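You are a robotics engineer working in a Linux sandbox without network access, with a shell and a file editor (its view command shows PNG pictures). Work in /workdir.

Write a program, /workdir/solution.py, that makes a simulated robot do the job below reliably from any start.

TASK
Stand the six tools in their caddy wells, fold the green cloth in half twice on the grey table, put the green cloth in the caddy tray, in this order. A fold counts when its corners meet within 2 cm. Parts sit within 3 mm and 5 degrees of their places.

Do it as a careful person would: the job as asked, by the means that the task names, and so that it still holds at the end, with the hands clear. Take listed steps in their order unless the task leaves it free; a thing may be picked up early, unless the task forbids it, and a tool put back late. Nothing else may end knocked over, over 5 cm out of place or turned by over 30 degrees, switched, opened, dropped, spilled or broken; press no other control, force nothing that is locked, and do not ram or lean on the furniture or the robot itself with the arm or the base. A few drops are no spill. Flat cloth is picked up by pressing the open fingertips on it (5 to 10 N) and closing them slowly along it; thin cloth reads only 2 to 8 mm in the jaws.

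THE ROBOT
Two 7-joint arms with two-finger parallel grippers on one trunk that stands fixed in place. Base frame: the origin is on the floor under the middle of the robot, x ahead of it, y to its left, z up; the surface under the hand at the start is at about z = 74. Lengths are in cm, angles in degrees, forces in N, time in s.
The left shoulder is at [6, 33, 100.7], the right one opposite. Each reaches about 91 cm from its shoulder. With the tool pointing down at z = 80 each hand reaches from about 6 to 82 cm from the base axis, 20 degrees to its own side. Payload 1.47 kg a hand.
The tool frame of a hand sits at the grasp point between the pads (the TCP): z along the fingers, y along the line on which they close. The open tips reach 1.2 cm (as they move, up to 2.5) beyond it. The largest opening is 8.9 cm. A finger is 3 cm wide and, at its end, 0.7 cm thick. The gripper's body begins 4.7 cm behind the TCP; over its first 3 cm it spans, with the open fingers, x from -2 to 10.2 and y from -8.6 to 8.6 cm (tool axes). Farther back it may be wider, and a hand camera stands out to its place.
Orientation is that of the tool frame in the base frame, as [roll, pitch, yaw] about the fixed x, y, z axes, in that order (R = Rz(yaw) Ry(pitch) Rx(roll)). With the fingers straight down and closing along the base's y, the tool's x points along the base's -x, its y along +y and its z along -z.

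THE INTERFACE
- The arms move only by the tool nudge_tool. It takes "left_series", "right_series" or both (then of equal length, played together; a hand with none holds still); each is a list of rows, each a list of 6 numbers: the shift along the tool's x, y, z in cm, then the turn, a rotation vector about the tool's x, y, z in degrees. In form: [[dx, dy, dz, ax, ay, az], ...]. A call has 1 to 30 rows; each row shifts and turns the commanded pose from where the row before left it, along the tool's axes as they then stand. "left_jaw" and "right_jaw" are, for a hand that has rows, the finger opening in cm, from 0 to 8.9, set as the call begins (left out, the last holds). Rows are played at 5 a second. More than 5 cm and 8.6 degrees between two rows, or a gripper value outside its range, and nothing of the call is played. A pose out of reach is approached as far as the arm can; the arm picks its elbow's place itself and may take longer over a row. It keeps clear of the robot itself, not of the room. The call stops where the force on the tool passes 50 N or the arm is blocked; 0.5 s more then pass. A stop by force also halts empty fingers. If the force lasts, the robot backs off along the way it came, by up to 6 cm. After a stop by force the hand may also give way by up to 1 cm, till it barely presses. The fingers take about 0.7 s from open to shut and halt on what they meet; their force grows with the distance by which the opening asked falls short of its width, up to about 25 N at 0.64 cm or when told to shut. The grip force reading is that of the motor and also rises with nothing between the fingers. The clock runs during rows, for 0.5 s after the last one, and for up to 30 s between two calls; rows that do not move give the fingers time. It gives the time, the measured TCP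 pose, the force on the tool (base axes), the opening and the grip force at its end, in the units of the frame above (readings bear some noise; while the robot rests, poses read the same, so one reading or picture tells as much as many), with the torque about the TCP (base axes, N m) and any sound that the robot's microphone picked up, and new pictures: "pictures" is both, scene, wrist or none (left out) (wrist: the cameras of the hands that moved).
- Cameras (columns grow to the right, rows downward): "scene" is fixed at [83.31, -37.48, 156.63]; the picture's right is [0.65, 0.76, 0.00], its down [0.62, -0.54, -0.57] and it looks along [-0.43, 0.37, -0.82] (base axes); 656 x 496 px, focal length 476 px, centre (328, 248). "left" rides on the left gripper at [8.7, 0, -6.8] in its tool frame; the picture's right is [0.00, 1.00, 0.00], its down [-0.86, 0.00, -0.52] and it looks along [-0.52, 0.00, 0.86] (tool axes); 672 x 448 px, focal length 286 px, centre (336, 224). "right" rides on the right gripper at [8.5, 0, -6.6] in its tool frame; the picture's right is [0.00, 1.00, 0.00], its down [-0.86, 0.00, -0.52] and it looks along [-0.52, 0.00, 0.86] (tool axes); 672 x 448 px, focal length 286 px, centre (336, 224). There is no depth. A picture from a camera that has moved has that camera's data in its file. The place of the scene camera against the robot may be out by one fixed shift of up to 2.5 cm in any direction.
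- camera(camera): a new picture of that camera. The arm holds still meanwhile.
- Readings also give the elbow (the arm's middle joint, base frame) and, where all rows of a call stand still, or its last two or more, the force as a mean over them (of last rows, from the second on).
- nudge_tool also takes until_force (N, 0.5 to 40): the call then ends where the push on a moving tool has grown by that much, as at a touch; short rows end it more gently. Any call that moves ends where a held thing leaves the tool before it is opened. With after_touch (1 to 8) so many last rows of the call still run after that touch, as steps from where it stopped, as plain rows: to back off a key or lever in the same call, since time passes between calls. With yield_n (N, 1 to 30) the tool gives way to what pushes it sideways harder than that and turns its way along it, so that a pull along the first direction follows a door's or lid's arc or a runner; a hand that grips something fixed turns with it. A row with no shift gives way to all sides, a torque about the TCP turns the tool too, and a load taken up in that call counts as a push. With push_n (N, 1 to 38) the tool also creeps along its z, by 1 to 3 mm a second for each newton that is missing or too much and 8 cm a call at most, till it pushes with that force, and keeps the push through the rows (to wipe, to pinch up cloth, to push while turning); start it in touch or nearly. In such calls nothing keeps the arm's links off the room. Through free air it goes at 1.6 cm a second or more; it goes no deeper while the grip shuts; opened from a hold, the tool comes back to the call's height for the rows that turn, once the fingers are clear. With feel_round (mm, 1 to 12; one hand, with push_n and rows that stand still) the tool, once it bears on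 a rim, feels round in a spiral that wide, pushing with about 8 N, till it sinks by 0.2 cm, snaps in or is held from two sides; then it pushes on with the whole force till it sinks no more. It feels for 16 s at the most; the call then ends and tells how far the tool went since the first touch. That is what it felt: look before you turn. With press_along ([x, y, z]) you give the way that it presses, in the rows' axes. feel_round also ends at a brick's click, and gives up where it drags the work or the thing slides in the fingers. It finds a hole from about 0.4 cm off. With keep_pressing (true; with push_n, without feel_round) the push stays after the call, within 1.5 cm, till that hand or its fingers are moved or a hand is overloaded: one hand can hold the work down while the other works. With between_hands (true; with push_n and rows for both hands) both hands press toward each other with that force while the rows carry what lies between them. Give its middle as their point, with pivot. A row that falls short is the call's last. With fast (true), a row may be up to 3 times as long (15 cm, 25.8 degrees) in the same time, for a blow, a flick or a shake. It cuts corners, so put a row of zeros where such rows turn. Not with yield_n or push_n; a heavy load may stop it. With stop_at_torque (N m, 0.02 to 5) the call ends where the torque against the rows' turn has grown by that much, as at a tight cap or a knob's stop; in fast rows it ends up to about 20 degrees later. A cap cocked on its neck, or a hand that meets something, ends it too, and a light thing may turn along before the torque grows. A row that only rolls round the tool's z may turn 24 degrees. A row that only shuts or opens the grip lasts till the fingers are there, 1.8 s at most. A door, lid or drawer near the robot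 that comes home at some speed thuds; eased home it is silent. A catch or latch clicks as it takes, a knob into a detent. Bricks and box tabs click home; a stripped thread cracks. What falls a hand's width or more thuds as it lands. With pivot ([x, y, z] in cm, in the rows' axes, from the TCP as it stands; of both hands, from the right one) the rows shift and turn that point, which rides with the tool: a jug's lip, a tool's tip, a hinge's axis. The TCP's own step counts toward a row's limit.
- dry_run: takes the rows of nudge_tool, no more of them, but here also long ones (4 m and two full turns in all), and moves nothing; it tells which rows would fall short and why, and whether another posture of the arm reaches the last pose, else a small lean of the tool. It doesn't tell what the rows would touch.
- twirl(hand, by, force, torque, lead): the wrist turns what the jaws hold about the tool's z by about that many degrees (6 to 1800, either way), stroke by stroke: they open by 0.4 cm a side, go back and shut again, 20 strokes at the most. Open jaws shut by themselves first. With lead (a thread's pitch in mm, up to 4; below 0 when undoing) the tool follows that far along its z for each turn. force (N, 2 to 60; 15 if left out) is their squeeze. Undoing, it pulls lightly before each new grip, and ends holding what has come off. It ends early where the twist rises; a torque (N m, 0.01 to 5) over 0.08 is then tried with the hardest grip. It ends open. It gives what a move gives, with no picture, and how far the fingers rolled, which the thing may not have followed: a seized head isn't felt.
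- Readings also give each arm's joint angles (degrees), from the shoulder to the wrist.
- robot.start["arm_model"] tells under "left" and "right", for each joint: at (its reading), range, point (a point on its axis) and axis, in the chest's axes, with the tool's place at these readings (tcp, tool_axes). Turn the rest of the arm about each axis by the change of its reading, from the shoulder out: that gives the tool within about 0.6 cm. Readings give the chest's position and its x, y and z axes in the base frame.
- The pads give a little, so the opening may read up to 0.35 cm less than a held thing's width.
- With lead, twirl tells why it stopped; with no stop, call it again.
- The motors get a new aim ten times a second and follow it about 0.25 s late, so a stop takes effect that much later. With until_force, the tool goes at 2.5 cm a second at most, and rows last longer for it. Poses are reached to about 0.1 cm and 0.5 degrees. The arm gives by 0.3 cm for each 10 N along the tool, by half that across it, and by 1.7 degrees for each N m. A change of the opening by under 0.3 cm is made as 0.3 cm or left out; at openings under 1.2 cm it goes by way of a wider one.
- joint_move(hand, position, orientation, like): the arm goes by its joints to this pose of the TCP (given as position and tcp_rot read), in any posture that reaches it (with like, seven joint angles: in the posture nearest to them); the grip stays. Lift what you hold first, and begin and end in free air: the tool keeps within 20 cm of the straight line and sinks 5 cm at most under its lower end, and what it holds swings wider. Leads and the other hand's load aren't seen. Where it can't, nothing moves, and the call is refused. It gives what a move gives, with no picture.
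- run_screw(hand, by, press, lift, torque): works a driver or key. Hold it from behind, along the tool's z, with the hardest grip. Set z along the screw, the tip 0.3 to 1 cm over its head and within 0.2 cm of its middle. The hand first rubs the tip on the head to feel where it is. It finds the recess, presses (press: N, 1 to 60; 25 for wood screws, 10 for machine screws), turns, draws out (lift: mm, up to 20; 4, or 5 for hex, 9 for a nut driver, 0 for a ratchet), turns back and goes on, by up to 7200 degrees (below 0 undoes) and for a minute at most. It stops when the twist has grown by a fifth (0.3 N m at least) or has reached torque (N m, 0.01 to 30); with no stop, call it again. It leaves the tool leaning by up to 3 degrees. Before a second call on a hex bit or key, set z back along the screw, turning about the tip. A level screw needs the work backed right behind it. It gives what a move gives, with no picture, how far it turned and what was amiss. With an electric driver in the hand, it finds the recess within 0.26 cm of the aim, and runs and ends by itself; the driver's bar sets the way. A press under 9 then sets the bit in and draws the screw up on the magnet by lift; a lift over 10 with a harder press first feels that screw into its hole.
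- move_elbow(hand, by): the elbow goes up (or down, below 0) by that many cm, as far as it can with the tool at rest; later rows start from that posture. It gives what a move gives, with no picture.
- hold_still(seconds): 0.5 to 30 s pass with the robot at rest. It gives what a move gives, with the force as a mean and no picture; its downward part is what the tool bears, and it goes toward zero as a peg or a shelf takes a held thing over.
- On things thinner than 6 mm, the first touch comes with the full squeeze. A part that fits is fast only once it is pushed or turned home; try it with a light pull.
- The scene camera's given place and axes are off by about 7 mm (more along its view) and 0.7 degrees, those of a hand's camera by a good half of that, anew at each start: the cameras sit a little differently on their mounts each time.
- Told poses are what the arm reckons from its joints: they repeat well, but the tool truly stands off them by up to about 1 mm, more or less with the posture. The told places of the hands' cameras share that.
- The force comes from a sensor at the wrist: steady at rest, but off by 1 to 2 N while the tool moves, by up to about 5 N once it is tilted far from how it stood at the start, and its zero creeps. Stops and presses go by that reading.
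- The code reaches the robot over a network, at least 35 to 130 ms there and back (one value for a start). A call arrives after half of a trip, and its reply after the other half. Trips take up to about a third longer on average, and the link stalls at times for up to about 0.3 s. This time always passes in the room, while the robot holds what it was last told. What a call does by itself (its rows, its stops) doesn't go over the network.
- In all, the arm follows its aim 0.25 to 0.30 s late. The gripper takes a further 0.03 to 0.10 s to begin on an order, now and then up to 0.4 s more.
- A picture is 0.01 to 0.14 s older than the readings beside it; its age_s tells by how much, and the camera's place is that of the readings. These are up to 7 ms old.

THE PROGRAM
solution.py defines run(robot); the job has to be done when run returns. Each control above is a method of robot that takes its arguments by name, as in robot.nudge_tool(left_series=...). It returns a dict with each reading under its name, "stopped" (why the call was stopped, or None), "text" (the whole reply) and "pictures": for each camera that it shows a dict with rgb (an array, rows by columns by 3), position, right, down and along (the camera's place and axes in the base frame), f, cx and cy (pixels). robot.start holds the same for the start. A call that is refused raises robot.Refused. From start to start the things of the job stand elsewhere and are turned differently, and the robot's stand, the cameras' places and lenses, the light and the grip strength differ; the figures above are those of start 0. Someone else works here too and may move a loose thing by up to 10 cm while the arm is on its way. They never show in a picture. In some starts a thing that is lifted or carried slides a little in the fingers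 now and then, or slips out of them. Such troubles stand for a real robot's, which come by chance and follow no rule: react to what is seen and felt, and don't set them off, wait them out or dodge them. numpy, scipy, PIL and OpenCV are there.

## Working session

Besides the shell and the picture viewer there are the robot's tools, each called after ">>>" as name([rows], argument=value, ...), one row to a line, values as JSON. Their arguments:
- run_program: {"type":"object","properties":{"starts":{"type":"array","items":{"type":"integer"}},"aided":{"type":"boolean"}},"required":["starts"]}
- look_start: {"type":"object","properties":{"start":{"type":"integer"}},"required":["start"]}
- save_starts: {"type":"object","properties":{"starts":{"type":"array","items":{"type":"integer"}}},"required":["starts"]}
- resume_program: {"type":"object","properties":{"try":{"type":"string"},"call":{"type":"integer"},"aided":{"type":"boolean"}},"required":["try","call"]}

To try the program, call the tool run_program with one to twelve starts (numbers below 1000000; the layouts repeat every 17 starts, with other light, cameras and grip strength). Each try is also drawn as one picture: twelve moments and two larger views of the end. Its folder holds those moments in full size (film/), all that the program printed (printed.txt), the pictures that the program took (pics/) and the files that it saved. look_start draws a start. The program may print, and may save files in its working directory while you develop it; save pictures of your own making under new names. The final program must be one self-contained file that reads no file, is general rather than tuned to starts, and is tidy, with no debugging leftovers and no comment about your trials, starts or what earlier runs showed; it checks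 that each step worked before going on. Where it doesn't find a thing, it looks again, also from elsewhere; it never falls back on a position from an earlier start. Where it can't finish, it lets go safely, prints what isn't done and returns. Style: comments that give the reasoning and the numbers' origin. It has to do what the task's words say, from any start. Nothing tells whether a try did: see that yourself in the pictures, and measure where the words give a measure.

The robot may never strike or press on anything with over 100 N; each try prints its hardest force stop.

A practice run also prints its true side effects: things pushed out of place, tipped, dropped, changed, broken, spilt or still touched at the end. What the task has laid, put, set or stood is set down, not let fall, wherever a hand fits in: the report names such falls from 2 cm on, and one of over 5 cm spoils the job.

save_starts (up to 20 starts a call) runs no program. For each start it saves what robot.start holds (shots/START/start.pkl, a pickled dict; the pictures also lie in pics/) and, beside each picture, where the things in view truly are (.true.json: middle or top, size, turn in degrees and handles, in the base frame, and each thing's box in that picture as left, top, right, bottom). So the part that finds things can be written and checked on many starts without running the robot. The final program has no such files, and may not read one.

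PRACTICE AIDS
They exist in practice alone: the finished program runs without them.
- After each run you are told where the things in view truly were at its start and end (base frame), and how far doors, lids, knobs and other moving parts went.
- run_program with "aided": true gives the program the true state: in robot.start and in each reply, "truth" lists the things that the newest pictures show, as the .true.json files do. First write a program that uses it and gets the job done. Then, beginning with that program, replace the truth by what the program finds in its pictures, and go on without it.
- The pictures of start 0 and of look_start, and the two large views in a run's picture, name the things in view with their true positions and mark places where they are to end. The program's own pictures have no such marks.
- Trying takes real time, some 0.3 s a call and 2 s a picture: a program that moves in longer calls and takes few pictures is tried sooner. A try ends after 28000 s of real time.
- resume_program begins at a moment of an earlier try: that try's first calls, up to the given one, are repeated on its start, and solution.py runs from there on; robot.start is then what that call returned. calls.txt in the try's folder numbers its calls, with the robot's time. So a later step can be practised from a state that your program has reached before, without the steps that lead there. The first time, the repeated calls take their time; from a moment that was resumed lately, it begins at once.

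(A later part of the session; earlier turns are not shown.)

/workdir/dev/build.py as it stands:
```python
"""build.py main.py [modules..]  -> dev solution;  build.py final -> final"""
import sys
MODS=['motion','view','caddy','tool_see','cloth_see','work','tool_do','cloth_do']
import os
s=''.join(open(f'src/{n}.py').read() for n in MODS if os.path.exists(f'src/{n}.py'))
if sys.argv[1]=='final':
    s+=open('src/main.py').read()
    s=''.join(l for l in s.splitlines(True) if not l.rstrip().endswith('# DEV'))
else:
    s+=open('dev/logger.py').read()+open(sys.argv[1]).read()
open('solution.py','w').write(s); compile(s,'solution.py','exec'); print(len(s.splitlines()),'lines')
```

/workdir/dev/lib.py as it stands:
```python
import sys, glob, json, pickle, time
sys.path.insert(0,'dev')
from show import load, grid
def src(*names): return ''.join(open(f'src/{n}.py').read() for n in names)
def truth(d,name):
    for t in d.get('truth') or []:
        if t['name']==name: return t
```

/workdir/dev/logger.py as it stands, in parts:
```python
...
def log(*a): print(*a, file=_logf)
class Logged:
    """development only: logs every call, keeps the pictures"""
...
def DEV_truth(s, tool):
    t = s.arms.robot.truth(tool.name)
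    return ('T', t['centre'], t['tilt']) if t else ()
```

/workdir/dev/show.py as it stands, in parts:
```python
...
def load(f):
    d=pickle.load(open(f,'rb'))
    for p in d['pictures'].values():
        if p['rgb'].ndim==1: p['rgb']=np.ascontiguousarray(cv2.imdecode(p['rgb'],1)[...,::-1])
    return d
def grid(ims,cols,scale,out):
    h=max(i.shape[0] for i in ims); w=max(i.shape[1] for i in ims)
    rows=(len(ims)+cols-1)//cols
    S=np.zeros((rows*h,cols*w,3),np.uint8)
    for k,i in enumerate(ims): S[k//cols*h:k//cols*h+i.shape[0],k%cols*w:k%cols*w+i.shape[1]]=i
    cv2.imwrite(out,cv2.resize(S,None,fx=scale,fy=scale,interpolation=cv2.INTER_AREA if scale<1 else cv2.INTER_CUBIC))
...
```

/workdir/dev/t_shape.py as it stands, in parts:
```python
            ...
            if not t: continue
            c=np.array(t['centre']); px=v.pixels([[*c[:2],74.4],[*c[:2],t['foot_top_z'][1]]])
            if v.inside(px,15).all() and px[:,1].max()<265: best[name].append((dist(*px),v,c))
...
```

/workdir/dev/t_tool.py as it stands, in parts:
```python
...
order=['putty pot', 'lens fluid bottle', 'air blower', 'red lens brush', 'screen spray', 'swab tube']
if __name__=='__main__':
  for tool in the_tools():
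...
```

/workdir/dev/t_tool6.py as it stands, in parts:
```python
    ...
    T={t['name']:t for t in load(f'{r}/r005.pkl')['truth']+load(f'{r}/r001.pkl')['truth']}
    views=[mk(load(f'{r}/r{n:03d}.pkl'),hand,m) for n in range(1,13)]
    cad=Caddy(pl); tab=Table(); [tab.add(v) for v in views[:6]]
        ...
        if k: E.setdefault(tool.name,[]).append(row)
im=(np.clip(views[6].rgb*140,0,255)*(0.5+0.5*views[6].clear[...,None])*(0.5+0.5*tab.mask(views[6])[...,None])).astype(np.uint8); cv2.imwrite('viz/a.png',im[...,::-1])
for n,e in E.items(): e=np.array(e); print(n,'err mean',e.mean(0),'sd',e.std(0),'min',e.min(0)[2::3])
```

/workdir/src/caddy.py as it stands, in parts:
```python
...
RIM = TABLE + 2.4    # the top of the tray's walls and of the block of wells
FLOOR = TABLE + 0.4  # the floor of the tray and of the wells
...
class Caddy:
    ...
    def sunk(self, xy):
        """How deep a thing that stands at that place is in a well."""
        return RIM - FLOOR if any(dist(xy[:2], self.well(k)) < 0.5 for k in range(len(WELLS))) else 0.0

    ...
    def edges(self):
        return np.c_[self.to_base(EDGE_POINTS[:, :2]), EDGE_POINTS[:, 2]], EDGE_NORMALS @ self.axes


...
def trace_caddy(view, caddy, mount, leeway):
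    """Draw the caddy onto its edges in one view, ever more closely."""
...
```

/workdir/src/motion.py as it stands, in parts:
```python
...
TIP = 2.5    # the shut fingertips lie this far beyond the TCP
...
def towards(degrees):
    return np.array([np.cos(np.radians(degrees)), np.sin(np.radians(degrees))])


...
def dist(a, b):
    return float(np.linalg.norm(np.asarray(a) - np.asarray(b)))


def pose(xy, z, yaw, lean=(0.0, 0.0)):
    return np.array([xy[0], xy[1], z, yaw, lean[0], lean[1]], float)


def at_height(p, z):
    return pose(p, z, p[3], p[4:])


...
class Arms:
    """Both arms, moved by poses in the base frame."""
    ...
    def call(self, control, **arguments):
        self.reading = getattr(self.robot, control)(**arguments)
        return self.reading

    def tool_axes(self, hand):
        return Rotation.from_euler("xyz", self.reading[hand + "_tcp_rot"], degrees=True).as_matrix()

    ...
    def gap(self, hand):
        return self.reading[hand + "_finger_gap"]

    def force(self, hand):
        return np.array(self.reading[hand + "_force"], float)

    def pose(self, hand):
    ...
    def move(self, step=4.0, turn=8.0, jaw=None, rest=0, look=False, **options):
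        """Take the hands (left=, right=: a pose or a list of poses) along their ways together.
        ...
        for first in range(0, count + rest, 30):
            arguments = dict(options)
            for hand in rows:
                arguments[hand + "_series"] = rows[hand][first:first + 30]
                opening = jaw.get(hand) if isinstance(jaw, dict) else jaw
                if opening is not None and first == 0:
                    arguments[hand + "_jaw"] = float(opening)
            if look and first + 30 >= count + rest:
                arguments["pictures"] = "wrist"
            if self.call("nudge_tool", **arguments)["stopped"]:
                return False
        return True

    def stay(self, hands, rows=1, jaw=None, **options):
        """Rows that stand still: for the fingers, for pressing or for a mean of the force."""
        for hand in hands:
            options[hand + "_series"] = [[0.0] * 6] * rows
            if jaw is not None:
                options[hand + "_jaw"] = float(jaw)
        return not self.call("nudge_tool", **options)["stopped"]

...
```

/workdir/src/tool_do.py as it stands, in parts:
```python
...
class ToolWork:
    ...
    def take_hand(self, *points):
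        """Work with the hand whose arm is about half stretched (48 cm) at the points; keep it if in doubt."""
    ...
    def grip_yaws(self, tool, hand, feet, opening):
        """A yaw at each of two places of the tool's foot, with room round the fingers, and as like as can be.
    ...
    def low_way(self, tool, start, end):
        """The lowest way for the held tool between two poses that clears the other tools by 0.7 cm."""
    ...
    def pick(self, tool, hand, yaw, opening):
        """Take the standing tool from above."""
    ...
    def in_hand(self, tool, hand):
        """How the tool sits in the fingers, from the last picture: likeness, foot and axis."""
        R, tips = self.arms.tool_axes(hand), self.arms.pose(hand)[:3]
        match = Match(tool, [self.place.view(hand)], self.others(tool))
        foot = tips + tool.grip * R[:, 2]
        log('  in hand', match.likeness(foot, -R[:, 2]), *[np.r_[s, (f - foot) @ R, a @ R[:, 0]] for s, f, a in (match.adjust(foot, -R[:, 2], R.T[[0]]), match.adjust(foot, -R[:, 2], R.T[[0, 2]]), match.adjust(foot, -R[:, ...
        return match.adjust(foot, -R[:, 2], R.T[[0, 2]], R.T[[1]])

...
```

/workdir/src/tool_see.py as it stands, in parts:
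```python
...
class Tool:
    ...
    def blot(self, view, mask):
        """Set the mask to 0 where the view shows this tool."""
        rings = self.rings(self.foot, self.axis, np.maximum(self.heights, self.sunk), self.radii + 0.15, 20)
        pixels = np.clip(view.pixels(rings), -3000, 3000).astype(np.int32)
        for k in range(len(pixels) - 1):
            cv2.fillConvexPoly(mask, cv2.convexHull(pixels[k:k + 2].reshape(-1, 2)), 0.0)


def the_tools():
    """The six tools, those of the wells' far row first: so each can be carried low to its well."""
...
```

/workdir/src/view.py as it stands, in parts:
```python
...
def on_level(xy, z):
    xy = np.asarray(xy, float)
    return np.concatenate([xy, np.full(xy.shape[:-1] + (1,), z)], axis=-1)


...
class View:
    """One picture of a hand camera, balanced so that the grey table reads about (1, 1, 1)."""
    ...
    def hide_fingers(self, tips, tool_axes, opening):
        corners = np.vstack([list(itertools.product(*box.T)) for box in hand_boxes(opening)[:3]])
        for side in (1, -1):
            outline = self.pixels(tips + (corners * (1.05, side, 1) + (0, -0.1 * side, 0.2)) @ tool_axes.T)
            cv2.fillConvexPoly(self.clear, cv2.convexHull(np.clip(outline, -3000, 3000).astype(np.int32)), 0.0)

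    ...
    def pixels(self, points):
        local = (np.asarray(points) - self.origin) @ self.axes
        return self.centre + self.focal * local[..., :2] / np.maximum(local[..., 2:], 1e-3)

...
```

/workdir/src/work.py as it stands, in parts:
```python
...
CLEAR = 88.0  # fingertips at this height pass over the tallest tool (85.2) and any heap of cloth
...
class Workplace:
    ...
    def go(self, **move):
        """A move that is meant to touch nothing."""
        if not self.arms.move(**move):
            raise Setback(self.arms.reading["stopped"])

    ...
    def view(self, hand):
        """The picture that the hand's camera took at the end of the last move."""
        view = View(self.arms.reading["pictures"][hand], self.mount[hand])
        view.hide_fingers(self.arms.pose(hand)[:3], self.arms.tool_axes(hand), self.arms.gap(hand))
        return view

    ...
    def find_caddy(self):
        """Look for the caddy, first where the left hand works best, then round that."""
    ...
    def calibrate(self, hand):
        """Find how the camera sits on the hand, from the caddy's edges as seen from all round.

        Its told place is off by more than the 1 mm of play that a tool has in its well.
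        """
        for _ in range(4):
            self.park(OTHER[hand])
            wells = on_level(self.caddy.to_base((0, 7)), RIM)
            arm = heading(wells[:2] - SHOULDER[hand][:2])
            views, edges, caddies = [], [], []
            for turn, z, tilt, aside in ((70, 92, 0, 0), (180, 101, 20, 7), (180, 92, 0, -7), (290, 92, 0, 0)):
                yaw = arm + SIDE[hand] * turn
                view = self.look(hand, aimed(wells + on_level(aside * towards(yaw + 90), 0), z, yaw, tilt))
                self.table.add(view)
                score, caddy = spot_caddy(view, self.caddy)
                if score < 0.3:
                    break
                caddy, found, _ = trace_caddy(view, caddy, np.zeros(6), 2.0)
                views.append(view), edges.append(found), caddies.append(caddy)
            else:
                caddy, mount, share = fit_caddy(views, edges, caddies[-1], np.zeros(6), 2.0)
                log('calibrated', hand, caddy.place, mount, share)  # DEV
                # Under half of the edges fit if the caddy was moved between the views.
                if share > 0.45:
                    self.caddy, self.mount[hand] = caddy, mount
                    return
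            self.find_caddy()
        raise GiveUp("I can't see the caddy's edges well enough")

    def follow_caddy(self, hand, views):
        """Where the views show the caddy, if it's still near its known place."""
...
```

```bash
cd /workdir; grep -h "depth\|in hand\|==\|  well" runs/009_start{3,5}/log.txt | cut -c1-200 | sed 's/\(\.[0-9][0-9]\)[0-9]*/\1/g' | head -70
cat > dev/m_exp.py <<'EOF'

class Exp(ToolWork):
    count = 0
    def stand(self, tool):
        place, arms = self.place, self.arms
        well = on_level(place.caddy.well(tool.well), FLOOR)
        hand, opening = self.take_hand(tool.foot, well), 2 * tool.radius + 1.6
        yaws = self.grip_yaws(tool, hand, (tool.foot, well), opening)
        self.pick(tool, hand, yaws[0], opening)
        way = self.low_way(tool, pose(tool.foot, 0, yaws[0]), pose(well, 0, yaws[1]))
        place.go(**{hand: way + [at_height(way[-1], RIM + 1.2 + tool.grip)]}, step=2, rest=1, look=True)
        self.in_hand(tool, hand)
        well = place.follow_caddy(hand, [place.view(hand)]).well(tool.well)
        for k, size in enumerate((0.5, 0.3, 0.3, 0.2, 0.25)):
            self.count += 1
            off = size * towards(self.count * 100)
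            place.go(**{hand: pose(well + off, RIM + 0.7 + tool.grip, yaws[1])}, step=1)
            arms.stay([hand], 2); f0, t0 = arms.force(hand), np.array(arms.reading[hand + '_ft_torque'])
            arms.move(**{hand: pose(well + off, FLOOR + tool.grip - 0.6, yaws[1])}, step=0.2, until_force=2.5)
            z = arms.pose(hand)[2] - tool.grip - FLOOR
            if k < 4:
                arms.stay([hand], 4, push_n=5, keep_pressing=True)
                F, T = arms.force(hand) - f0, np.array(arms.reading[hand + '_ft_torque']) - t0
                rz = -(TIP + tool.grip)
                log('EXP', tool.name, 'off', off, 'z %.2f' % z, 'F', F, 'T', T.round(3).tolist(), 'r', np.array([rz * F[0] - 100 * T[1], rz * F[1] + 100 * T[0]]) / F[2], *DEV_truth(self, tool))
                place.go(**{hand: at_height(arms.pose(hand), RIM + 0.7 + tool.grip)}, step=1)
            else:
                p = arms.pose(hand)
                arms.call('nudge_tool', **{hand + '_series': [[0, 0, 0.02, 0, 0, 0]] * 10}, push_n=6, yield_n=1)
                log('EXP yield', tool.name, 'off', off, 'z %.2f' % z, '%.2f' % (arms.pose(hand)[2] - tool.grip - FLOOR), arms.pose(hand) - p)
                if arms.pose(hand)[2] - tool.grip - FLOOR > 0.6:
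                    place.go(**{hand: [at_height(arms.pose(hand), RIM + 0.7 + tool.grip), pose(well, RIM + 0.7 + tool.grip, yaws[1])]}, step=1)
                    arms.move(**{hand: pose(well, FLOOR + tool.grip - 0.6, yaws[1])}, step=0.2, until_force=2.5)
                    log('EXP centre', '%.2f' % (arms.pose(hand)[2] - tool.grip - FLOOR))
        arms.stay([hand], jaw=opening)
        tool.foot, tool.sunk = on_level(well, FLOOR), RIM - FLOOR
        place.go(**{hand: at_height(arms.pose(hand), CLEAR)}, step=2)

def run(robot):
    place = Workplace(Logged(robot))
    place.find_caddy()
    for hand in ("right", "left"):
        place.calibrate(hand)
    Exp(place).run()
EOF
python3 dev/build.py dev/m_exp.py
```

```text
== putty pot
  in hand 0.98 [ 0.99  0.09  0.    0.   -0.  ] [ 0.99  0.17 -0.   -0.12 -0.  ] [ 0.99  0.18  0.   -0.1  -0.02] tips [44.9   8.71 80.27] T [44.9, 8.8, 79.9] 1
  in hand 0.98 [ 0.98  0.1  -0.    0.    0.  ] [ 0.99  0.17 -0.   -0.09  0.  ] [ 0.99  0.22  0.   -0.07 -0.06] tips [31.6   9.26 80.11] T [31.6, 9.3, 79.7] 0
  well [31.63  9.26 74.4 ] [ 0.16 -0.07]
  depth -0.01 [0.3 0.4 0.9]
== screen spray
  in hand 0.81 [ 0.82  0.08 -0.    0.   -0.  ] [ 0.84 -0.39 -0.    0.59 -0.  ] [ 0.86 -0.16  0.    0.96 -0.1 ] tips [53.08 12.1  81.8 ] T [53.1, 12.1, 82.5] 0
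  in hand 0.78 [ 0.8   0.12  0.   -0.   -0.  ] [ 0.84 -0.42 -0.    0.62 -0.  ] [ 0.85 -0.13  0.    0.79 -0.07] tips [32.52 -3.19 81.61] T [32.5, -3.2, 82.3] 0
  well [32.53 -3.15 74.4 ] [0.2  0.06]
  depth 0.05 [ 0.3 -0.1  0.5]
== air blower
  in hand 0.95 [ 0.96  0.02  0.   -0.    0.  ] [ 0.96 -0.27  0.    0.36  0.  ] [ 0.97 -0.46 -0.    1.13 -0.12] tips [54.13  5.49 81.51] T [54.1, 5.4, 82.8] 0
  in hand 0.95 [0.96 0.07 0.   0.   0.  ] [ 0.96 -0.23  0.    0.51  0.  ] [ 0.98 -0.4  -0.    1.19 -0.12] tips [32.09  2.83 81.23] T [32.1, 2.8, 82.5] 1
  well [32.04  2.85 74.4 ] [0.18 0.03]
  depth 1.58 [0.4 0.5 0.3]
  depth 0.45 [ 0.2 -0.9  0.4]
== lens fluid bottle
  in hand 0.71 [0.72 0.   0.   0.   0.  ] [ 0.72 -0.09  0.    0.12  0.  ] [ 0.72 -0.3   0.    0.47 -0.02] tips [44.74  1.48 80.07] T [44.7, 1.5, 80.4] 1
  in hand 0.74 [ 0.77  0.09  0.    0.   -0.  ] [ 0.77  0.1   0.    0.01 -0.  ] [ 0.79 -0.42  0.    0.99 -0.1 ] tips [37.47 -3.13 79.94] T [37.5, -3.2, 80.3] 0
  well [37.47 -3.09 74.4 ] [0.18 0.01]
  depth 1.84 [0.1 0.  0.5]
  depth -0.10 [-2.9  2.3  9.8]
== red lens brush
  in hand 0.86 [ 0.88  0.21 -0.   -0.    0.  ] [ 0.94 -0.79  0.    1.97  0.  ] [ 0.95 -0.27  0.    0.71  0.1 ] tips [54.95 -1.65 80.75] T [55.0, -1.6, 81.7] 0
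  in hand 0.92 [ 0.95  0.22  0.    0.   -0.  ] [ 0.95 -0.27 -0.    0.88 -0.  ] [ 0.96  0.21  0.    0.29 -0.28] tips [37.02  3.08 80.54] T [37.1, 3.1, 81.5] 0
  well [36.96  3.01 74.4 ] [ 0.13 -0.15]
  depth 0.10 [ 0.  -0.9  0.6]
== swab tube
  in hand 0.90 [ 0.91 -0.13 -0.   -0.    0.  ] [ 0.92 -0.3  -0.    0.2   0.  ] [ 0.92 -0.32 -0.    0.24 -0.  ] tips [46.2  -3.97 82.04] T [46.1, -4.0, 81.6] 0
  in hand 0.92 [ 0.92 -0.07  0.    0.   -0.  ] [ 0.92 -0.14  0.    0.15 -0.  ] [ 0.93 -0.02  0.    0.13 -0.16] tips [36.46  9.51 81.75] T [36.4, 9.5, 81.3] 0
  well [36.47  9.48 74.4 ] [ 0.02 -0.17]
  depth 1.68 [0.1 0.1 0.2]
  depth -0.05 [-1.  -0.4  8.4]
== putty pot
  in hand 0.97 [0.98 0.09 0.   0.   0.  ] [ 0.98  0.02 -0.    0.06  0.  ] [ 0.98  0.01  0.    0.09 -0.01] tips [39.04 -3.02 80.26] T [39.0, -3.1, 79.8] 1
  in hand 0.97 [ 0.98  0.14 -0.    0.   -0.  ] [ 0.98  0.05 -0.    0.09 -0.  ] [ 0.98  0.07 -0.    0.08 -0.  ] tips [51.99 -3.98 80.11] T [52.0, -4.1, 79.7] 0
  well [52.05 -3.95 74.4 ] [0.1  0.15]
  depth 0.08 [0.6 0.3 0.5]
== screen spray
  in hand 0.85 [ 0.85 -0.02  0.   -0.   -0.  ] [ 0.89 -0.7  -0.    0.69 -0.  ] [ 0.91 -0.36  0.    0.89 -0.08] tips [30.62 -6.14 81.83] T [30.5, -6.1, 82.5] 0
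  in hand 0.85 [ 0.86 -0.02  0.   -0.    0.  ] [ 0.9  -0.7   0.    0.67  0.  ] [ 0.91 -0.34  0.    0.86 -0.08] tips [51.48  8.42 81.61] T [51.4, 8.4, 82.3] 0
  well [51.5  8.4 74.4] [-0.1   0.04]
  depth 0.02 [ 0.1 -0.2  0.4]
== air blower
  in hand 0.95 [ 0.95 -0.02  0.    0.    0.  ] [ 0.96 -0.35 -0.    0.41  0.  ] [ 0.97 -0.55  0.    1.03 -0.1 ] tips [29.67  0.65 81.47] T [29.7, 0.6, 82.8] 1
  in hand 0.95 [ 0.96  0.01  0.   -0.   -0.  ] [ 0.96 -0.29  0.    0.38 -0.  ] [ 0.97 -0.47 -0.    0.96 -0.1 ] tips [51.66  2.48 81.29] T [51.6, 2.4, 82.6] 1
  well [51.64  2.52 74.4 ] [ 0.02 -0.05]
  depth -0.02 [ 0.2 -0.1  0.8]
== lens fluid bottle
  in hand 0.61 [ 0.63 -0.08 -0.   -0.    0.  ] [ 0.63 -0.53 -0.    0.51  0.  ] [ 0.64 -0.99 -0.    1.37 -0.1 ] tips [39.14  4.16 80.13] T [39.1, 4.2, 80.5] 0
  in hand 0.71 [ 0.72  0.02 -0.    0.   -0.  ] [ 0.72 -0.23 -0.    0.29 -0.  ] [ 0.74 -0.98 -0.    1.51 -0.12] tips [46.33  8.23 79.77] T [46.4, 8.3, 80.1] 0
  well [46.44  8.34 74.4 ] [-0.04 -0.07]
  depth 7.61e-06 [ 0.  -0.7  0.5]
== red lens brush
  in hand 0.91 [ 0.91  0.02 -0.    0.    0.  ] [ 0.92 -0.31  0.    0.52  0.  ] [ 0.92 -0.56  0.    0.96 -0.08] tips [28.96  7.11 80.72] T [29.0, 7.1, 81.7] 0
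  in hand 0.88 [ 0.9   0.13 -0.    0.    0.  ] [ 0.91 -0.08  0.    0.33  0.  ] [ 0.9  -0.28  0.    0.58  0.08] tips [46.94  2.29 80.79] T [47.0, 2.3, 81.8] 1
  well [46.82  2.24 74.4 ] [-0.14  0.09]
  depth 1.84 [-0.3  0.   0.1]
  depth 3.80e-05 [0.4 0.6 0.7]
== swab tube
  in hand 0.92 [ 0.93 -0.04  0.   -0.    0.  ] [ 0.93 -0.2   0.    0.15  0.  ] [ 0.93 -0.24 -0.    0.23 -0.01] tips [37.89  9.44 81.92] T [38.0, 9.5, 81.4] 0
  in hand 0.93 [ 0.93 -0.02 -0.   -0.    0.  ] [ 0.93  0.09  0.   -0.17  0.  ] [ 0.93  0.01 -0.   -0.2   0.15] tips [47.17 -4.1  81.76] T [47.3, -4.1, 81.2] 0
  well [47.17 -4.15 74.4 ] [-0.1   0.09]
  depth 1.92 [-0.2  0.1  0.5]
  depth 0.06 [0.1 0.5 1.1]
1128 lines
```

>>> run_program(starts=[3,8], aided=true)

```text
start 3: the program ran to its end; ended at 356 s after 212 calls; force stops 0; side effects: none; picture: runs/010_start3/film.png
truly, at the start (base frame, cm): putty pot middle [44.9, 8.7, 76.9], turned 94.0 degrees; lens fluid bottle middle [44.9, 1.7, 77.4], turned 94.0 degrees; air blower middle [54.1, 5.4, 79.8], turned 94.0 degrees; red lens brush middle [55.1, -1.0, 78.8], turned 94.0 degrees; screen spray middle [53.1, 12.1, 79.5], turned 94.0 degrees; swab tube middle [46.3, -3.5, 78.5], turned 94.0 degrees; green cloth middle [39.2, -26.8, 75.6], its own corners [[46.1, -18.1, 74.1], [37.2, -22.1, 74.1], [29.3, -36.1, 74.1], [47.8, -25.8, 74.2]], 25% lying open; grey table top [58.5, -42.2, 74.0], turned -90.0 degrees; caddy tray top [49.4, 4.6, 74.4], turned 94.0 degrees; cleaning caddy middle [44.4, 4.2, 75.2], turned 94.0 degrees; scrap tray middle [48.5, 30.5, 75.2], turned -90.0 degrees; thumb nut middle [46.3, 39.2, 83.6], turned -90.0 degrees; battery cell middle [46.3, 42.1, 78.1], turned -90.0 degrees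; contact lid middle [46.3, 45.5, 82.2], turned -90.0 degrees; cell frame middle [46.3, 45.5, 81.0], turned -90.0 degrees; powerpack base middle [46.3, 45.5, 79.0], turned -90.0 degrees
truly, at the end (base frame, cm): putty pot middle [31.6, 9.3, 76.9], turned 94.0 degrees; lens fluid bottle middle [43.4, -2.2, 75.2], turned -151.0 degrees; air blower middle [31.7, 0.7, 80.1], turned 101.0 degrees; red lens brush middle [37.2, 3.2, 78.8], turned 95.0 degrees; screen spray middle [32.8, -3.1, 79.5], turned 95.0 degrees; swab tube middle [36.6, 9.7, 78.5], turned 93.0 degrees; green cloth middle [39.2, -26.8, 75.6], its own corners [[46.1, -18.1, 74.1], [37.2, -22.1, 74.1], [29.3, -36.1, 74.1], [47.8, -25.8, 74.2]], 25% lying open; grey table top [58.5, -42.2, 74.0], turned -90.0 degrees; caddy tray top [49.3, 4.7, 74.4], turned 95.0 degrees; cleaning caddy middle [44.3, 4.3, 75.2], turned 95.0 degrees; scrap tray middle [48.5, 30.5, 75.2], turned -90.0 degrees
['air blower', 'lens fluid bottle']

start 8: the program ran to its end; ended at 358 s after 212 calls; force stops 0; side effects: none; picture: runs/010_start8/film.png
truly, at the start (base frame, cm): putty pot middle [45.4, 12.5, 76.9], turned 91.0 degrees; lens fluid bottle middle [45.1, 5.5, 77.4], turned 91.0 degrees; air blower middle [54.5, 8.7, 79.8], turned 91.0 degrees; red lens brush middle [55.1, 2.2, 78.8], turned 91.0 degrees; screen spray middle [53.8, 15.4, 79.5], turned 91.0 degrees; swab tube middle [46.2, 0.2, 78.5], turned 91.0 degrees; green cloth middle [42.6, -32.7, 75.7], its own corners [[46.6, -23.7, 74.1], [37.8, -29.6, 74.1], [32.4, -40.9, 74.1], [48.3, -34.6, 74.7]], 26% lying open; grey table top [58.5, -47.2, 74.0], turned -90.0 degrees; caddy tray top [49.7, 8.1, 74.4],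 turned 91.0 degrees; cleaning caddy middle [44.7, 8.0, 75.2], turned 91.0 degrees; thumb nut middle [46.3, 34.2, 83.6], turned -90.0 degrees; scrap tray middle [48.5, 25.5, 75.2], turned -90.0 degrees; contact lid middle [46.3, 40.5, 82.2], turned -90.0 degrees; cell frame middle [46.3, 40.5, 81.0], turned -90.0 degrees; powerpack base middle [46.3, 40.5, 79.0], turned -90.0 degrees; thumb nut middle [46.3, 46.8, 83.6], turned -90.0 degrees
truly, at the end (base frame, cm): putty pot middle [32.1, 13.7, 76.9], turned 91.0 degrees; lens fluid bottle middle [37.4, 1.4, 77.4], turned 47.0 degrees; air blower middle [32.2, 7.4, 79.8], turned 92.0 degrees; red lens brush middle [37.3, 7.4, 78.8], turned 95.0 degrees; screen spray middle [32.5, 1.2, 79.5], turned 92.0 degrees; swab tube middle [37.0, 13.9, 78.5], turned 90.0 degrees; green cloth middle [42.6, -32.7, 75.7], its own corners [[46.6, -23.7, 74.1], [37.8, -29.6, 74.1], [32.4, -40.9, 74.1], [48.3, -34.6, 74.7]], 26% lying open; grey table top [58.5, -47.2, 74.0], turned -90.0 degrees; caddy tray top [49.5, 8.2, 74.4], turned 92.0 degrees; cleaning caddy middle [44.5, 8.1, 75.2], turned 92.0 degrees; scrap tray middle [48.5, 25.5, 75.2], turned -90.0 degrees; thumb nut middle [46.3, 34.2, 83.6], turned -90.0 degrees; battery cell middle [46.3, 37.1, 78.1], turned -90.0 degrees
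[]
```

```bash
cd /workdir; grep -h "EXP\|SETB\|search" runs/010_start{3,8}/log.txt | cut -c1-200 | sed 's/\(\.[0-9][0-9][0-9]\)[0-9]*/\1/g'
```

```text
  search putty pot 0.959 [44.79  8.68 74.4 ] [0. 0. 1.]
  search screen spray 0.889 [53.14 12.01 74.4 ] [0. 0. 1.]
  search air blower 0.941 [54.08  5.36 74.4 ] [0. 0. 1.]
  search lens fluid bottle 0.716 [44.81  1.62 74.4 ] [0. 0. 1.]
  search red lens brush 0.861 [55.07 -1.15 74.4 ] [0. 0. 1.]
  search swab tube 0.875 [46.2  -3.56 74.4 ] [0. 0. 1.]
EXP putty pot off [-0.09  0.49] z 1.98 F [-1.1 -2.4  4.2] T [-0.05, 0.07, 0.01] r [-0.25  1.9 ] T [31.8, 9.4, 78.7] 0
EXP putty pot off [-0.28 -0.1 ] z 2.03 F [-1.1  1.4  5.2] T [-0.02, 0.09, -0.03] r [-0.59 -1.84] T [31.6, 8.9, 78.9] 0
EXP putty pot off [ 0.15 -0.26] z 2.03 F [-0.9 -0.9  4.4] T [0.05, 0.02, -0.01] r [0.65 2.24] T [32.1, 8.8, 78.9] 1
EXP putty pot off [0.15 0.13] z 1.85 F [-1.5  0.6 -0.4] T [0.05, 0.11, 0.0] r [ 7.25 -4.4 ] T [32.0, 9.2, 78.4] 0
EXP yield putty pot off [-0.19  0.16] z 1.89 0.02 [ 0.01  0.01 -1.87 -0.   -0.19  0.13]
EXP screen spray off [-0.25 -0.43] z 2.02 F [-1.   1.1  5. ] T [0.04, 0.04, 0.0] r [ 0.58 -0.72] T [32.6, -3.6, 81.5] 0
EXP screen spray off [ 0.28 -0.1 ] z 2.04 F [-1.1  1.7  4.5] T [-0.08, -0.04, 0.0] r [ 2.58 -4.38] T [33.1, -3.3, 81.5] 0
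EXP screen spray off [0.05 0.3 ] z 2.00 F [0.1 1.1 4.9] T [0.09, -0.05, 0.01] r [0.88 0.29] T [32.9, -2.8, 81.5] 1
EXP screen spray off [-0.2  0. ] z 0.04 F [-0.8  1.1  5. ] T [0.08, -0.01, 0.02] r [1.3  0.08] T [32.6, -3.1, 79.5] 0
EXP yield screen spray off [ 0.04 -0.25] z 1.91 0.03 [ 0.01  0.02 -1.88 -0.    0.07 -0.12]
EXP air blower off [0.47 0.17] z 1.79 F [-1.5 -1.1  3.4] T [0.03, -0.04, -0.01] r [4.09 3.02] T [32.8, 2.8, 81.5] 1
EXP air blower off [-0.15  0.26] z 1.58 F [-0.8 -1.2  4.3] T [-0.04, 0.09, 0.02] r [-0.87  0.91] T [32.2, 2.8, 81.3] 2
EXP air blower off [-0.23 -0.19] z 1.69 F [0.9 2.2 4.6] T [0.08, 0.09, 0.0] r [-3.25 -1.42] T [32.2, 2.5, 81.4] 1
EXP air blower off [ 0.15 -0.13] z 1.59 F [0.  0.1 0.7] T [0.02, 0.04, -0.01] r [-5.71  1.91] T [32.5, 2.5, 81.0] 2
EXP yield air blower off [0.13 0.22] z 1.70 1.42 [-0.08 -0.36 -0.28  0.    0.05 -0.22]
EXP centre 1.63
  search air blower 0.917 [32.25  3.54 75.8 ] [-0.08 -0.52  0.85]
EXP lens fluid bottle off [-0.47  0.17] z 2.08 F [ 0.3 -0.3  3. ] T [0.02, -0.1, 0.01] r [2.81 1.19] T [36.7, -2.7, 79.4] 0
EXP lens fluid bottle off [-0.05 -0.3 ] z 2.07 F [-1.3 -0.7  5.2] T [0.1, -0.02, 0.0] r [1.68 2.62] T [37.1, -3.1, 79.5] 0
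EXP lens fluid bottle off [ 0.3 -0. ] z 2.07 F [-0.6  0.7  5.5] T [0.1, 0.02, -0.01] r [0.2  1.16] T [37.4, -2.8, 79.4] 1
EXP lens fluid bottle off [-0.03  0.2 ] z 2.06 F [-0.9  0.2  5.2] T [0.03, 0.09, 0.0] r [-0.83  0.38] T [37.2, -2.7, 79.4] 2
EXP yield lens fluid bottle off [-0.23 -0.09] z 2.07 2.08 [ 0.07 -0.07  0.01 -0.   -0.22 -0.02]
EXP centre 2.07
  search air blower 0.868 [29.77 -0.4  78.53] [ 0.62  0.75 -0.22]
  search lens fluid bottle 0.765 [41.84  0.4  75.18] [ 0.52 -0.85  0.08]
EXP red lens brush off [ 0.25 -0.43] z 2.01 F [-1.6  1.2  5.4] T [0.02, 0.01, 0.0] r [ 1.56 -0.94] T [37.6, 2.6, 80.9] 0
EXP red lens brush off [0.23 0.19] z 1.94 F [-2.2  0.   4.7] T [-0.08, 0.22, 0.0] r [-1.92 -1.7 ] T [37.5, 3.2, 80.7] 0
EXP red lens brush off [-0.23  0.19] z 1.80 F [ 0.3 -0.4 -0.2] T [0.01, 0.01, -0.01] r [ 13.85 -16.8 ] T [37.1, 3.2, 79.9] 0
EXP red lens brush off [-0.1  -0.17] z 1.94 F [0.4 1.8 4.4] T [0.11, 0.1, 0.01] r [-2.81  0.09] T [37.2, 2.9, 80.8] 0
EXP yield red lens brush off [ 0.23 -0.09] z 2.03 2.02 [ 0.03 -0.05 -0.01 -0.    0.17 -0.22]
EXP centre 0.01
  search air blower 0.901 [32.08  3.64 75.81] [-0.08 -0.55  0.83]
  search lens fluid bottle 0.756 [41.83  0.41 75.26] [ 0.52 -0.85  0.07]
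EXP swab tube off [0.09 0.49] z 2.03 F [-1.4  1.1  4.5] T [0.01, -0.02, 0.01] r [ 2.65 -1.51] T [36.8, 9.9, 80.5] 1
EXP swab tube off [-0.3 -0. ] z 2.03 F [-1.5  0.   4.4] T [-0.09, 0.05, -0.01] r [ 1.28 -2.05] T [36.4, 9.5, 80.5] 0
EXP swab tube off [ 0.05 -0.3 ] z 1.98 F [-1.5  1.4  3.9] T [0.07, -0.03, -0.01] r [ 3.5  -0.75] T [36.8, 9.3, 80.4] 0
EXP swab tube off [0.19 0.07] z 1.79 F [-1.7  1.3  5. ] T [-0.01, 0.08, 0.02] r [ 0.81 -2.05] T [36.9, 9.6, 80.3] 0
EXP yield swab tube off [-0.12  0.22] z 1.86 0.19 [-0.01  0.05 -1.67  0.    0.    0.  ]
  search air blower 0.893 [32.47  3.81 75.75] [-0.17 -0.54  0.83]
  search lens fluid bottle 0.754 [41.86  0.57 75.47] [ 0.5  -0.87  0.01]
  search putty pot 0.957 [45.41 12.29 74.4 ] [0. 0. 1.]
  search screen spray 0.844 [53.92 15.2  74.4 ] [0. 0. 1.]
  search air blower 0.939 [54.55  8.55 74.4 ] [0. 0. 1.]
  search lens fluid bottle 0.713 [45.11  5.25 74.4 ] [0. 0. 1.]
  search red lens brush 0.839 [55.2   2.07 74.4 ] [0. 0. 1.]
  search swab tube 0.875 [46.23  0.   74.4 ] [0. 0. 1.]
EXP putty pot off [-0.09  0.49] z 2.01 F [-0.2 -2.4  3.6] T [-0.1, -0.04, 0.0] r [1.41 0.82] T [32.4, 13.9, 78.7] 0
EXP putty pot off [-0.28 -0.1 ] z 2.10 F [ 0.  -0.8  4.2] T [-0.02, 0.05, 0.01] r [-1.19  0.55] T [32.2, 13.4, 78.9] 1
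EXP putty pot off [ 0.15 -0.26] z 2.10 F [-2.3  1.7  5.9] T [-0.02, -0.01, 0.01] r [ 2.27 -1.89] T [32.5, 13.2, 78.9] 2
EXP putty pot off [0.15 0.13] z 1.92 F [-2.9  1.7  5.3] T [0.01, -0.01, 0.01] r [ 3.14 -1.54] T [32.5, 13.7, 78.7] 1
EXP yield putty pot off [-0.19  0.16] z 1.88 0.11 [ 0.1   0.02 -1.77  0.    0.22  0.04]
EXP screen spray off [-0.25 -0.43] z 1.99 F [-0.6  0.2  4. ] T [-0.03, 0.03, -0.01] r [ 0.28 -1.09] T [32.4, 0.9, 81.5] 0
EXP screen spray off [ 0.28 -0.1 ] z 1.99 F [-0.7  1.   4.7] T [0.03, 0.0, 0.01] r [ 1.03 -0.83] T [33.0, 1.2, 81.5] 0
EXP screen spray off [0.05 0.3 ] z 1.90 F [-2.  -1.9  4. ] T [-0.13, 0.11, 0.02] r [0.7  0.03] T [32.7, 1.5, 81.4] 0
EXP screen spray off [-0.2  0. ] z -0.03 F [-1.   1.1  5.4] T [0.07, 0.04, 0.01] r [ 0.54 -0.11] T [32.5, 1.3, 79.5] 0
EXP yield screen spray off [ 0.04 -0.25] z 1.82 -0.04 [ 0.03 -0.03 -1.86  0.   -0.1   0.03]
EXP air blower off [0.47 0.17] z 1.78 F [-1.4  0.3  3.6] T [0.04, 0.09, 0.02] r [0.07 0.56] T [33.0, 7.3, 81.4] 0
EXP air blower off [-0.15  0.26] z 1.69 F [ 0. -1.  4.] T [-0.03, 0.05, 0.01] r [-1.25  0.9 ] T [32.4, 7.4, 81.3] 0
EXP air blower off [-0.23 -0.19] z 1.71 F [0.1 3.  4.2] T [0.08, -0.05, 0.0] r [ 1.03 -2.81] T [32.4, 7.0, 81.4] 0
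EXP air blower off [ 0.15 -0.13] z 1.58 F [-0.3  0.3 -0.3] T [0.06, -0.02, 0.01] r [-13.27 -13.4 ] T [32.6, 7.1, 81.0] 0
EXP yield air blower off [0.13 0.22] z 1.73 1.55 [ 0.02 -0.16 -0.18  0.    0.12  0.19]
EXP centre 1.96
EXP lens fluid bottle off [-0.47  0.17] z 2.00 F [-0.8  1.3  5.9] T [0.06, 0.12, 0.0] r [-1.33 -0.13] T [37.3, 1.5, 79.4] 0
EXP lens fluid bottle off [-0.05 -0.3 ] z 1.88 F [0.5 3.2 4. ] T [0.09, -0.07, 0.0] r [ 1.1  -1.91] T [37.6, 1.1, 79.3] 0
EXP lens fluid bottle off [ 0.3 -0. ] z 1.98 F [-1.4  1.6  6.4] T [0.13, 0.08, 0.0] r [-0.11  0.73] T [38.0, 1.3, 79.5] 1
EXP lens fluid bottle off [-0.03  0.2 ] z 1.82 F [-0.4 -1.3  0.4] T [-0.16, 0.04, 0.0] r [ -4.8 -23.1] T [37.7, 1.5, 78.9] 1
EXP yield lens fluid bottle off [-0.23 -0.09] z 1.99 1.98 [ 0.08 -0.04 -0.01 -0.1   0.05 -0.09]
EXP centre 0.00
EXP red lens brush off [ 0.25 -0.43] z 2.05 F [-1.1  0.2  4.4] T [-0.05, 0.0, 0.0] r [ 1.48 -1.4 ] T [37.7, 6.8, 80.9] 0
EXP red lens brush off [0.23 0.19] z 1.96 F [-2.1 -0.5  4.7] T [-0.01, 0.13, 0.01] r [-0.13  0.41] T [37.6, 7.4, 80.7] 0
EXP red lens brush off [-0.23  0.19] z 2.02 F [-0.8 -0.3  4.4] T [0.04, 0.07, 0.01] r [-0.52  1.31] T [37.2, 7.5, 80.8] 1
EXP red lens brush off [-0.1  -0.17] z 2.05 F [-1.2  1.3  4.7] T [-0.03, 0.02, 0.0] r [ 1.08 -2.27] T [37.4, 7.1, 80.8] 1
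EXP yield red lens brush off [ 0.23 -0.09] z 1.94 1.88 [-0.04  0.04 -0.06  0.    0.1  -0.1 ]
EXP centre 1.90
EXP swab tube off [0.09 0.49] z 1.99 F [-1.1 -0.3  4.6] T [0.02, 0.05, 0.01] r [0.61 0.9 ] T [37.1, 14.1, 80.5] 0
EXP swab tube off [-0.3 -0. ] z 1.98 F [-0.2  1.6  4.9] T [0.03, 0.04, 0.0] r [-0.53 -1.71] T [36.8, 13.7, 80.5] 0
EXP swab tube off [ 0.05 -0.3 ] z 2.00 F [-1.1  0.3  4.3] T [-0.05, 0.1, -0.01] r [-0.51 -1.66] T [37.1, 13.4, 80.5] 0
EXP swab tube off [0.19 0.07] z -0.01 F [-1.3  1.   4.7] T [-0.02, 0.04, 0.0] r [ 1.11 -1.94] T [37.3, 13.7, 78.5] 0
EXP yield swab tube off [-0.12  0.22] z 1.85 0.16 [-0.05  0.   -1.69  0.   -0.01  0.1 ]
```

```bash
cd /workdir; cat > dev/t_well.py <<'EOF'
from lib import *
import re
exec(src('motion','view','caddy','tool_see'))
np.set_printoptions(precision=2,suppress=True,linewidth=200)
def mk(d,hand,m):
    v=View(d['pictures'][hand],m); A=Arms.__new__(Arms); A.reading=d
    v.hide_fingers(A.pose(hand)[:3],A.tool_axes(hand),A.gap(hand)); return v,A
def cases(pattern):
    for r in sorted(glob.glob(pattern)):
        mount={}; lines=open(r+'/log.txt').read().split('\n'); n=0; prev=''
        for l in lines:
            nums=lambda s:np.array([float(x) for x in re.findall(r'-?\d+\.?\d*',s)])
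            if l.startswith('calibrated'): mount[l.split()[1]]=nums(l.split('[')[2].split(']')[0])
            if l.startswith('  #'): n=int(l.split()[0][1:])
            if l.startswith('=='): name=l[3:]
            if l.startswith('follow'):
                if prev.startswith('  in hand'): yield r,n,name,mount,last
                else: last=Caddy(nums(l.split('[')[1].split(']')[0]))
            if not l.startswith('      '): prev=l
if __name__=='__main__':
  ims=[]; E=[]
  for r,n,name,mount,last in cases('runs/0[01][09]_*'):
    d=load(f'{r}/r{n:03d}.pkl'); hand=list(d['pictures'])[0]; v,A=mk(d,hand,mount[hand])
    t=truth(d,'cleaning caddy'); tc=Caddy(np.r_[t['centre'][:2],t['yaw']]); tools=the_tools(); tool=[x for x in tools if x.name==name][0]
    bias=np.array(truth(d,name)['centre'][:2])-A.pose(hand)[:2]
    c0,e0,s0=trace_caddy(v,last,mount[hand],0.01)
    for x in tools:
        tt=truth(d,x.name)
        if tt and tt['tilt']<10: x.foot=np.r_[tt['centre'][:2],tt['foot_top_z'][0]]; x.sunk=max(0,last.sunk(x.foot)-(x.foot[2]-FLOOR)); x.blot(v,v.clear)
    c1,e1,s1=trace_caddy(v,last,mount[hand],0.01)
    w=tc.well(tool.well)-bias; E.append([dist(c.well(tool.well),w) for c in (last,c0,c1)])
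    print(r[5:],n,name[:9],last.well(tool.well)-w,c0.well(tool.well)-w,c1.well(tool.well)-w,'%.2f %.2f'%(s0,s1),len(e1[1]))
    if E[-1][1]>0.25 or E[-1][2]>0.25:
        im=(np.clip(v.rgb*200,0,255)*(0.6+0.4*v.clear[...,None])).astype(np.uint8)[...,::-1].copy()
        for p in v.pixels(c1.edges()[0]): cv2.circle(im,tuple(p.astype(int)),1,(0,255,0),-1)
        for p in e1[1]: cv2.circle(im,tuple(p.astype(int)),1,(0,0,255),-1)
        cv2.putText(im,r[5:]+' %d'%n,(5,24),0,0.8,(0,255,255),2); ims.append(im)
  print(np.sqrt(np.mean(np.square(E),0))); grid(ims[:6],2,1.2,'viz/a.png')
EOF
python3 dev/t_well.py
```

```text
009_start0 19 putty pot [0.04 0.05] [-0.01  0.14] [-0.01  0.14] 0.73 0.75 76
009_start0 29 screen sp [ 0.15 -0.  ] [-0.01 -0.05] [-0.   -0.03] 0.60 0.50 51
009_start0 40 air blowe [-0.01 -0.07] [ 0.06 -0.08] [ 0.05 -0.08] 0.85 0.89 65
009_start0 51 lens flui [-0.16 -0.07] [-0.23 -0.17] [-0.22 -0.18] 0.54 0.53 54
009_start0 62 red lens  [0.35 0.02] [ 0.02 -0.07] [-0.03 -0.05] 0.67 0.80 80
009_start0 74 swab tube [-0.14 -0.17] [-0.17  0.09] [0.   0.08] 0.70 0.84 67
009_start1 19 putty pot [-0.13  0.12] [-0.12 -0.01] [-0.09  0.01] 0.68 0.62 56
009_start1 29 screen sp [-0.09  0.01] [0.01 0.06] [0.01 0.06] 0.75 0.80 88
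009_start1 39 air blowe [-0.14 -0.11] [-0.12 -0.07] [-0.11 -0.05] 0.81 0.83 70
009_start1 61 lens flui [0.24 0.02] [0.13 0.03] [0.14 0.02] 0.72 0.74 81
009_start1 72 red lens  [-0.05  0.16] [0.05 0.02] [0.05 0.01] 0.62 0.78 76
009_start1 82 swab tube [-0.07  0.16] [-0.07  0.07] [-0.    0.04] 0.70 0.70 46
009_start3 19 putty pot [-0.18 -0.04] [-0.02 -0.12] [-0.01 -0.13] 0.58 0.52 61
009_start3 29 screen sp [-0.17 -0.1 ] [ 0.04 -0.04] [ 0.04 -0.04] 0.84 0.84 91
009_start3 39 air blowe [-0.11 -0.11] [ 0.07 -0.08] [ 0.08 -0.1 ] 0.70 0.70 66
009_start3 50 lens flui [-0.09 -0.04] [ 0.09 -0.03] [0.18 0.03] 0.68 0.43 47
009_start3 61 red lens  [-0.12  0.24] [0.02 0.08] [0.02 0.08] 0.67 0.75 75
009_start3 71 swab tube [-0.19  0.17] [-0.19 -0.  ] [0.08 0.03] 0.60 0.67 47
009_start5 19 putty pot [-0.14 -0.21] [-0.04 -0.05] [-0.04 -0.05] 0.73 0.74 62
009_start5 29 screen sp [-0.15  0.03] [-0.25  0.06] [-0.23  0.06] 0.68 0.76 71
009_start5 39 air blowe [-0.18 -0.11] [-0.16 -0.17] [-0.16 -0.17] 0.59 0.60 75
009_start5 49 lens flui [0.06 0.12] [0.01 0.05] [0.01 0.05] 0.83 0.80 57
009_start5 59 red lens  [ 0.11 -0.04] [-0.04  0.06] [-0.04  0.06] 0.75 0.80 80
009_start5 70 swab tube [ 0.2  -0.02] [0.09 0.07] [-0.35  0.05] 0.78 0.83 63
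010_start3 18 putty pot [-0.24 -0.17] [-0.02 -0.26] [-0.02 -0.26] 0.67 0.62 56
010_start3 50 screen sp [-0.05 -0.08] [ 0.12 -0.06] [ 0.12 -0.05] 0.85 0.86 91
010_start3 82 air blowe [-0.14 -0.02] [0.05 0.01] [0.06 0.01] 0.68 0.67 69
010_start3 116 lens flui [-0.31  0.1 ] [-0.75  0.2 ] [-0.7   0.19] 0.48 0.40 43
010_start3 150 red lens  [-0.13  0.12] [0.05 0.03] [0.05 0.03] 0.73 0.73 93
010_start3 184 swab tube [-0.13  0.04] [-0.01 -0.07] [ 0.03 -0.06] 0.60 0.73 67
010_start8 18 putty pot [-0.04 -0.18] [-0.06 -0.18] [-0.06 -0.18] 0.60 0.53 51
010_start8 50 screen sp [ 0.04 -0.1 ] [-0.02 -0.03] [-0.02 -0.03] 0.70 0.76 92
010_start8 82 air blowe [ 0.   -0.16] [-0.02 -0.09] [-0.03 -0.09] 0.74 0.76 68
010_start8 116 lens flui [ 0.21 -0.06] [0.07 0.01] [0.07 0.01] 0.69 0.70 54
010_start8 150 red lens  [-0.09 -0.25] [-0.04 -0.19] [ 0.   -0.19] 0.81 0.93 80
010_start8 184 swab tube [-0.17 -0.27] [-0.21 -0.21] [ 0.05 -0.19] 0.83 0.90 58
[0.2  0.19 0.19]
```

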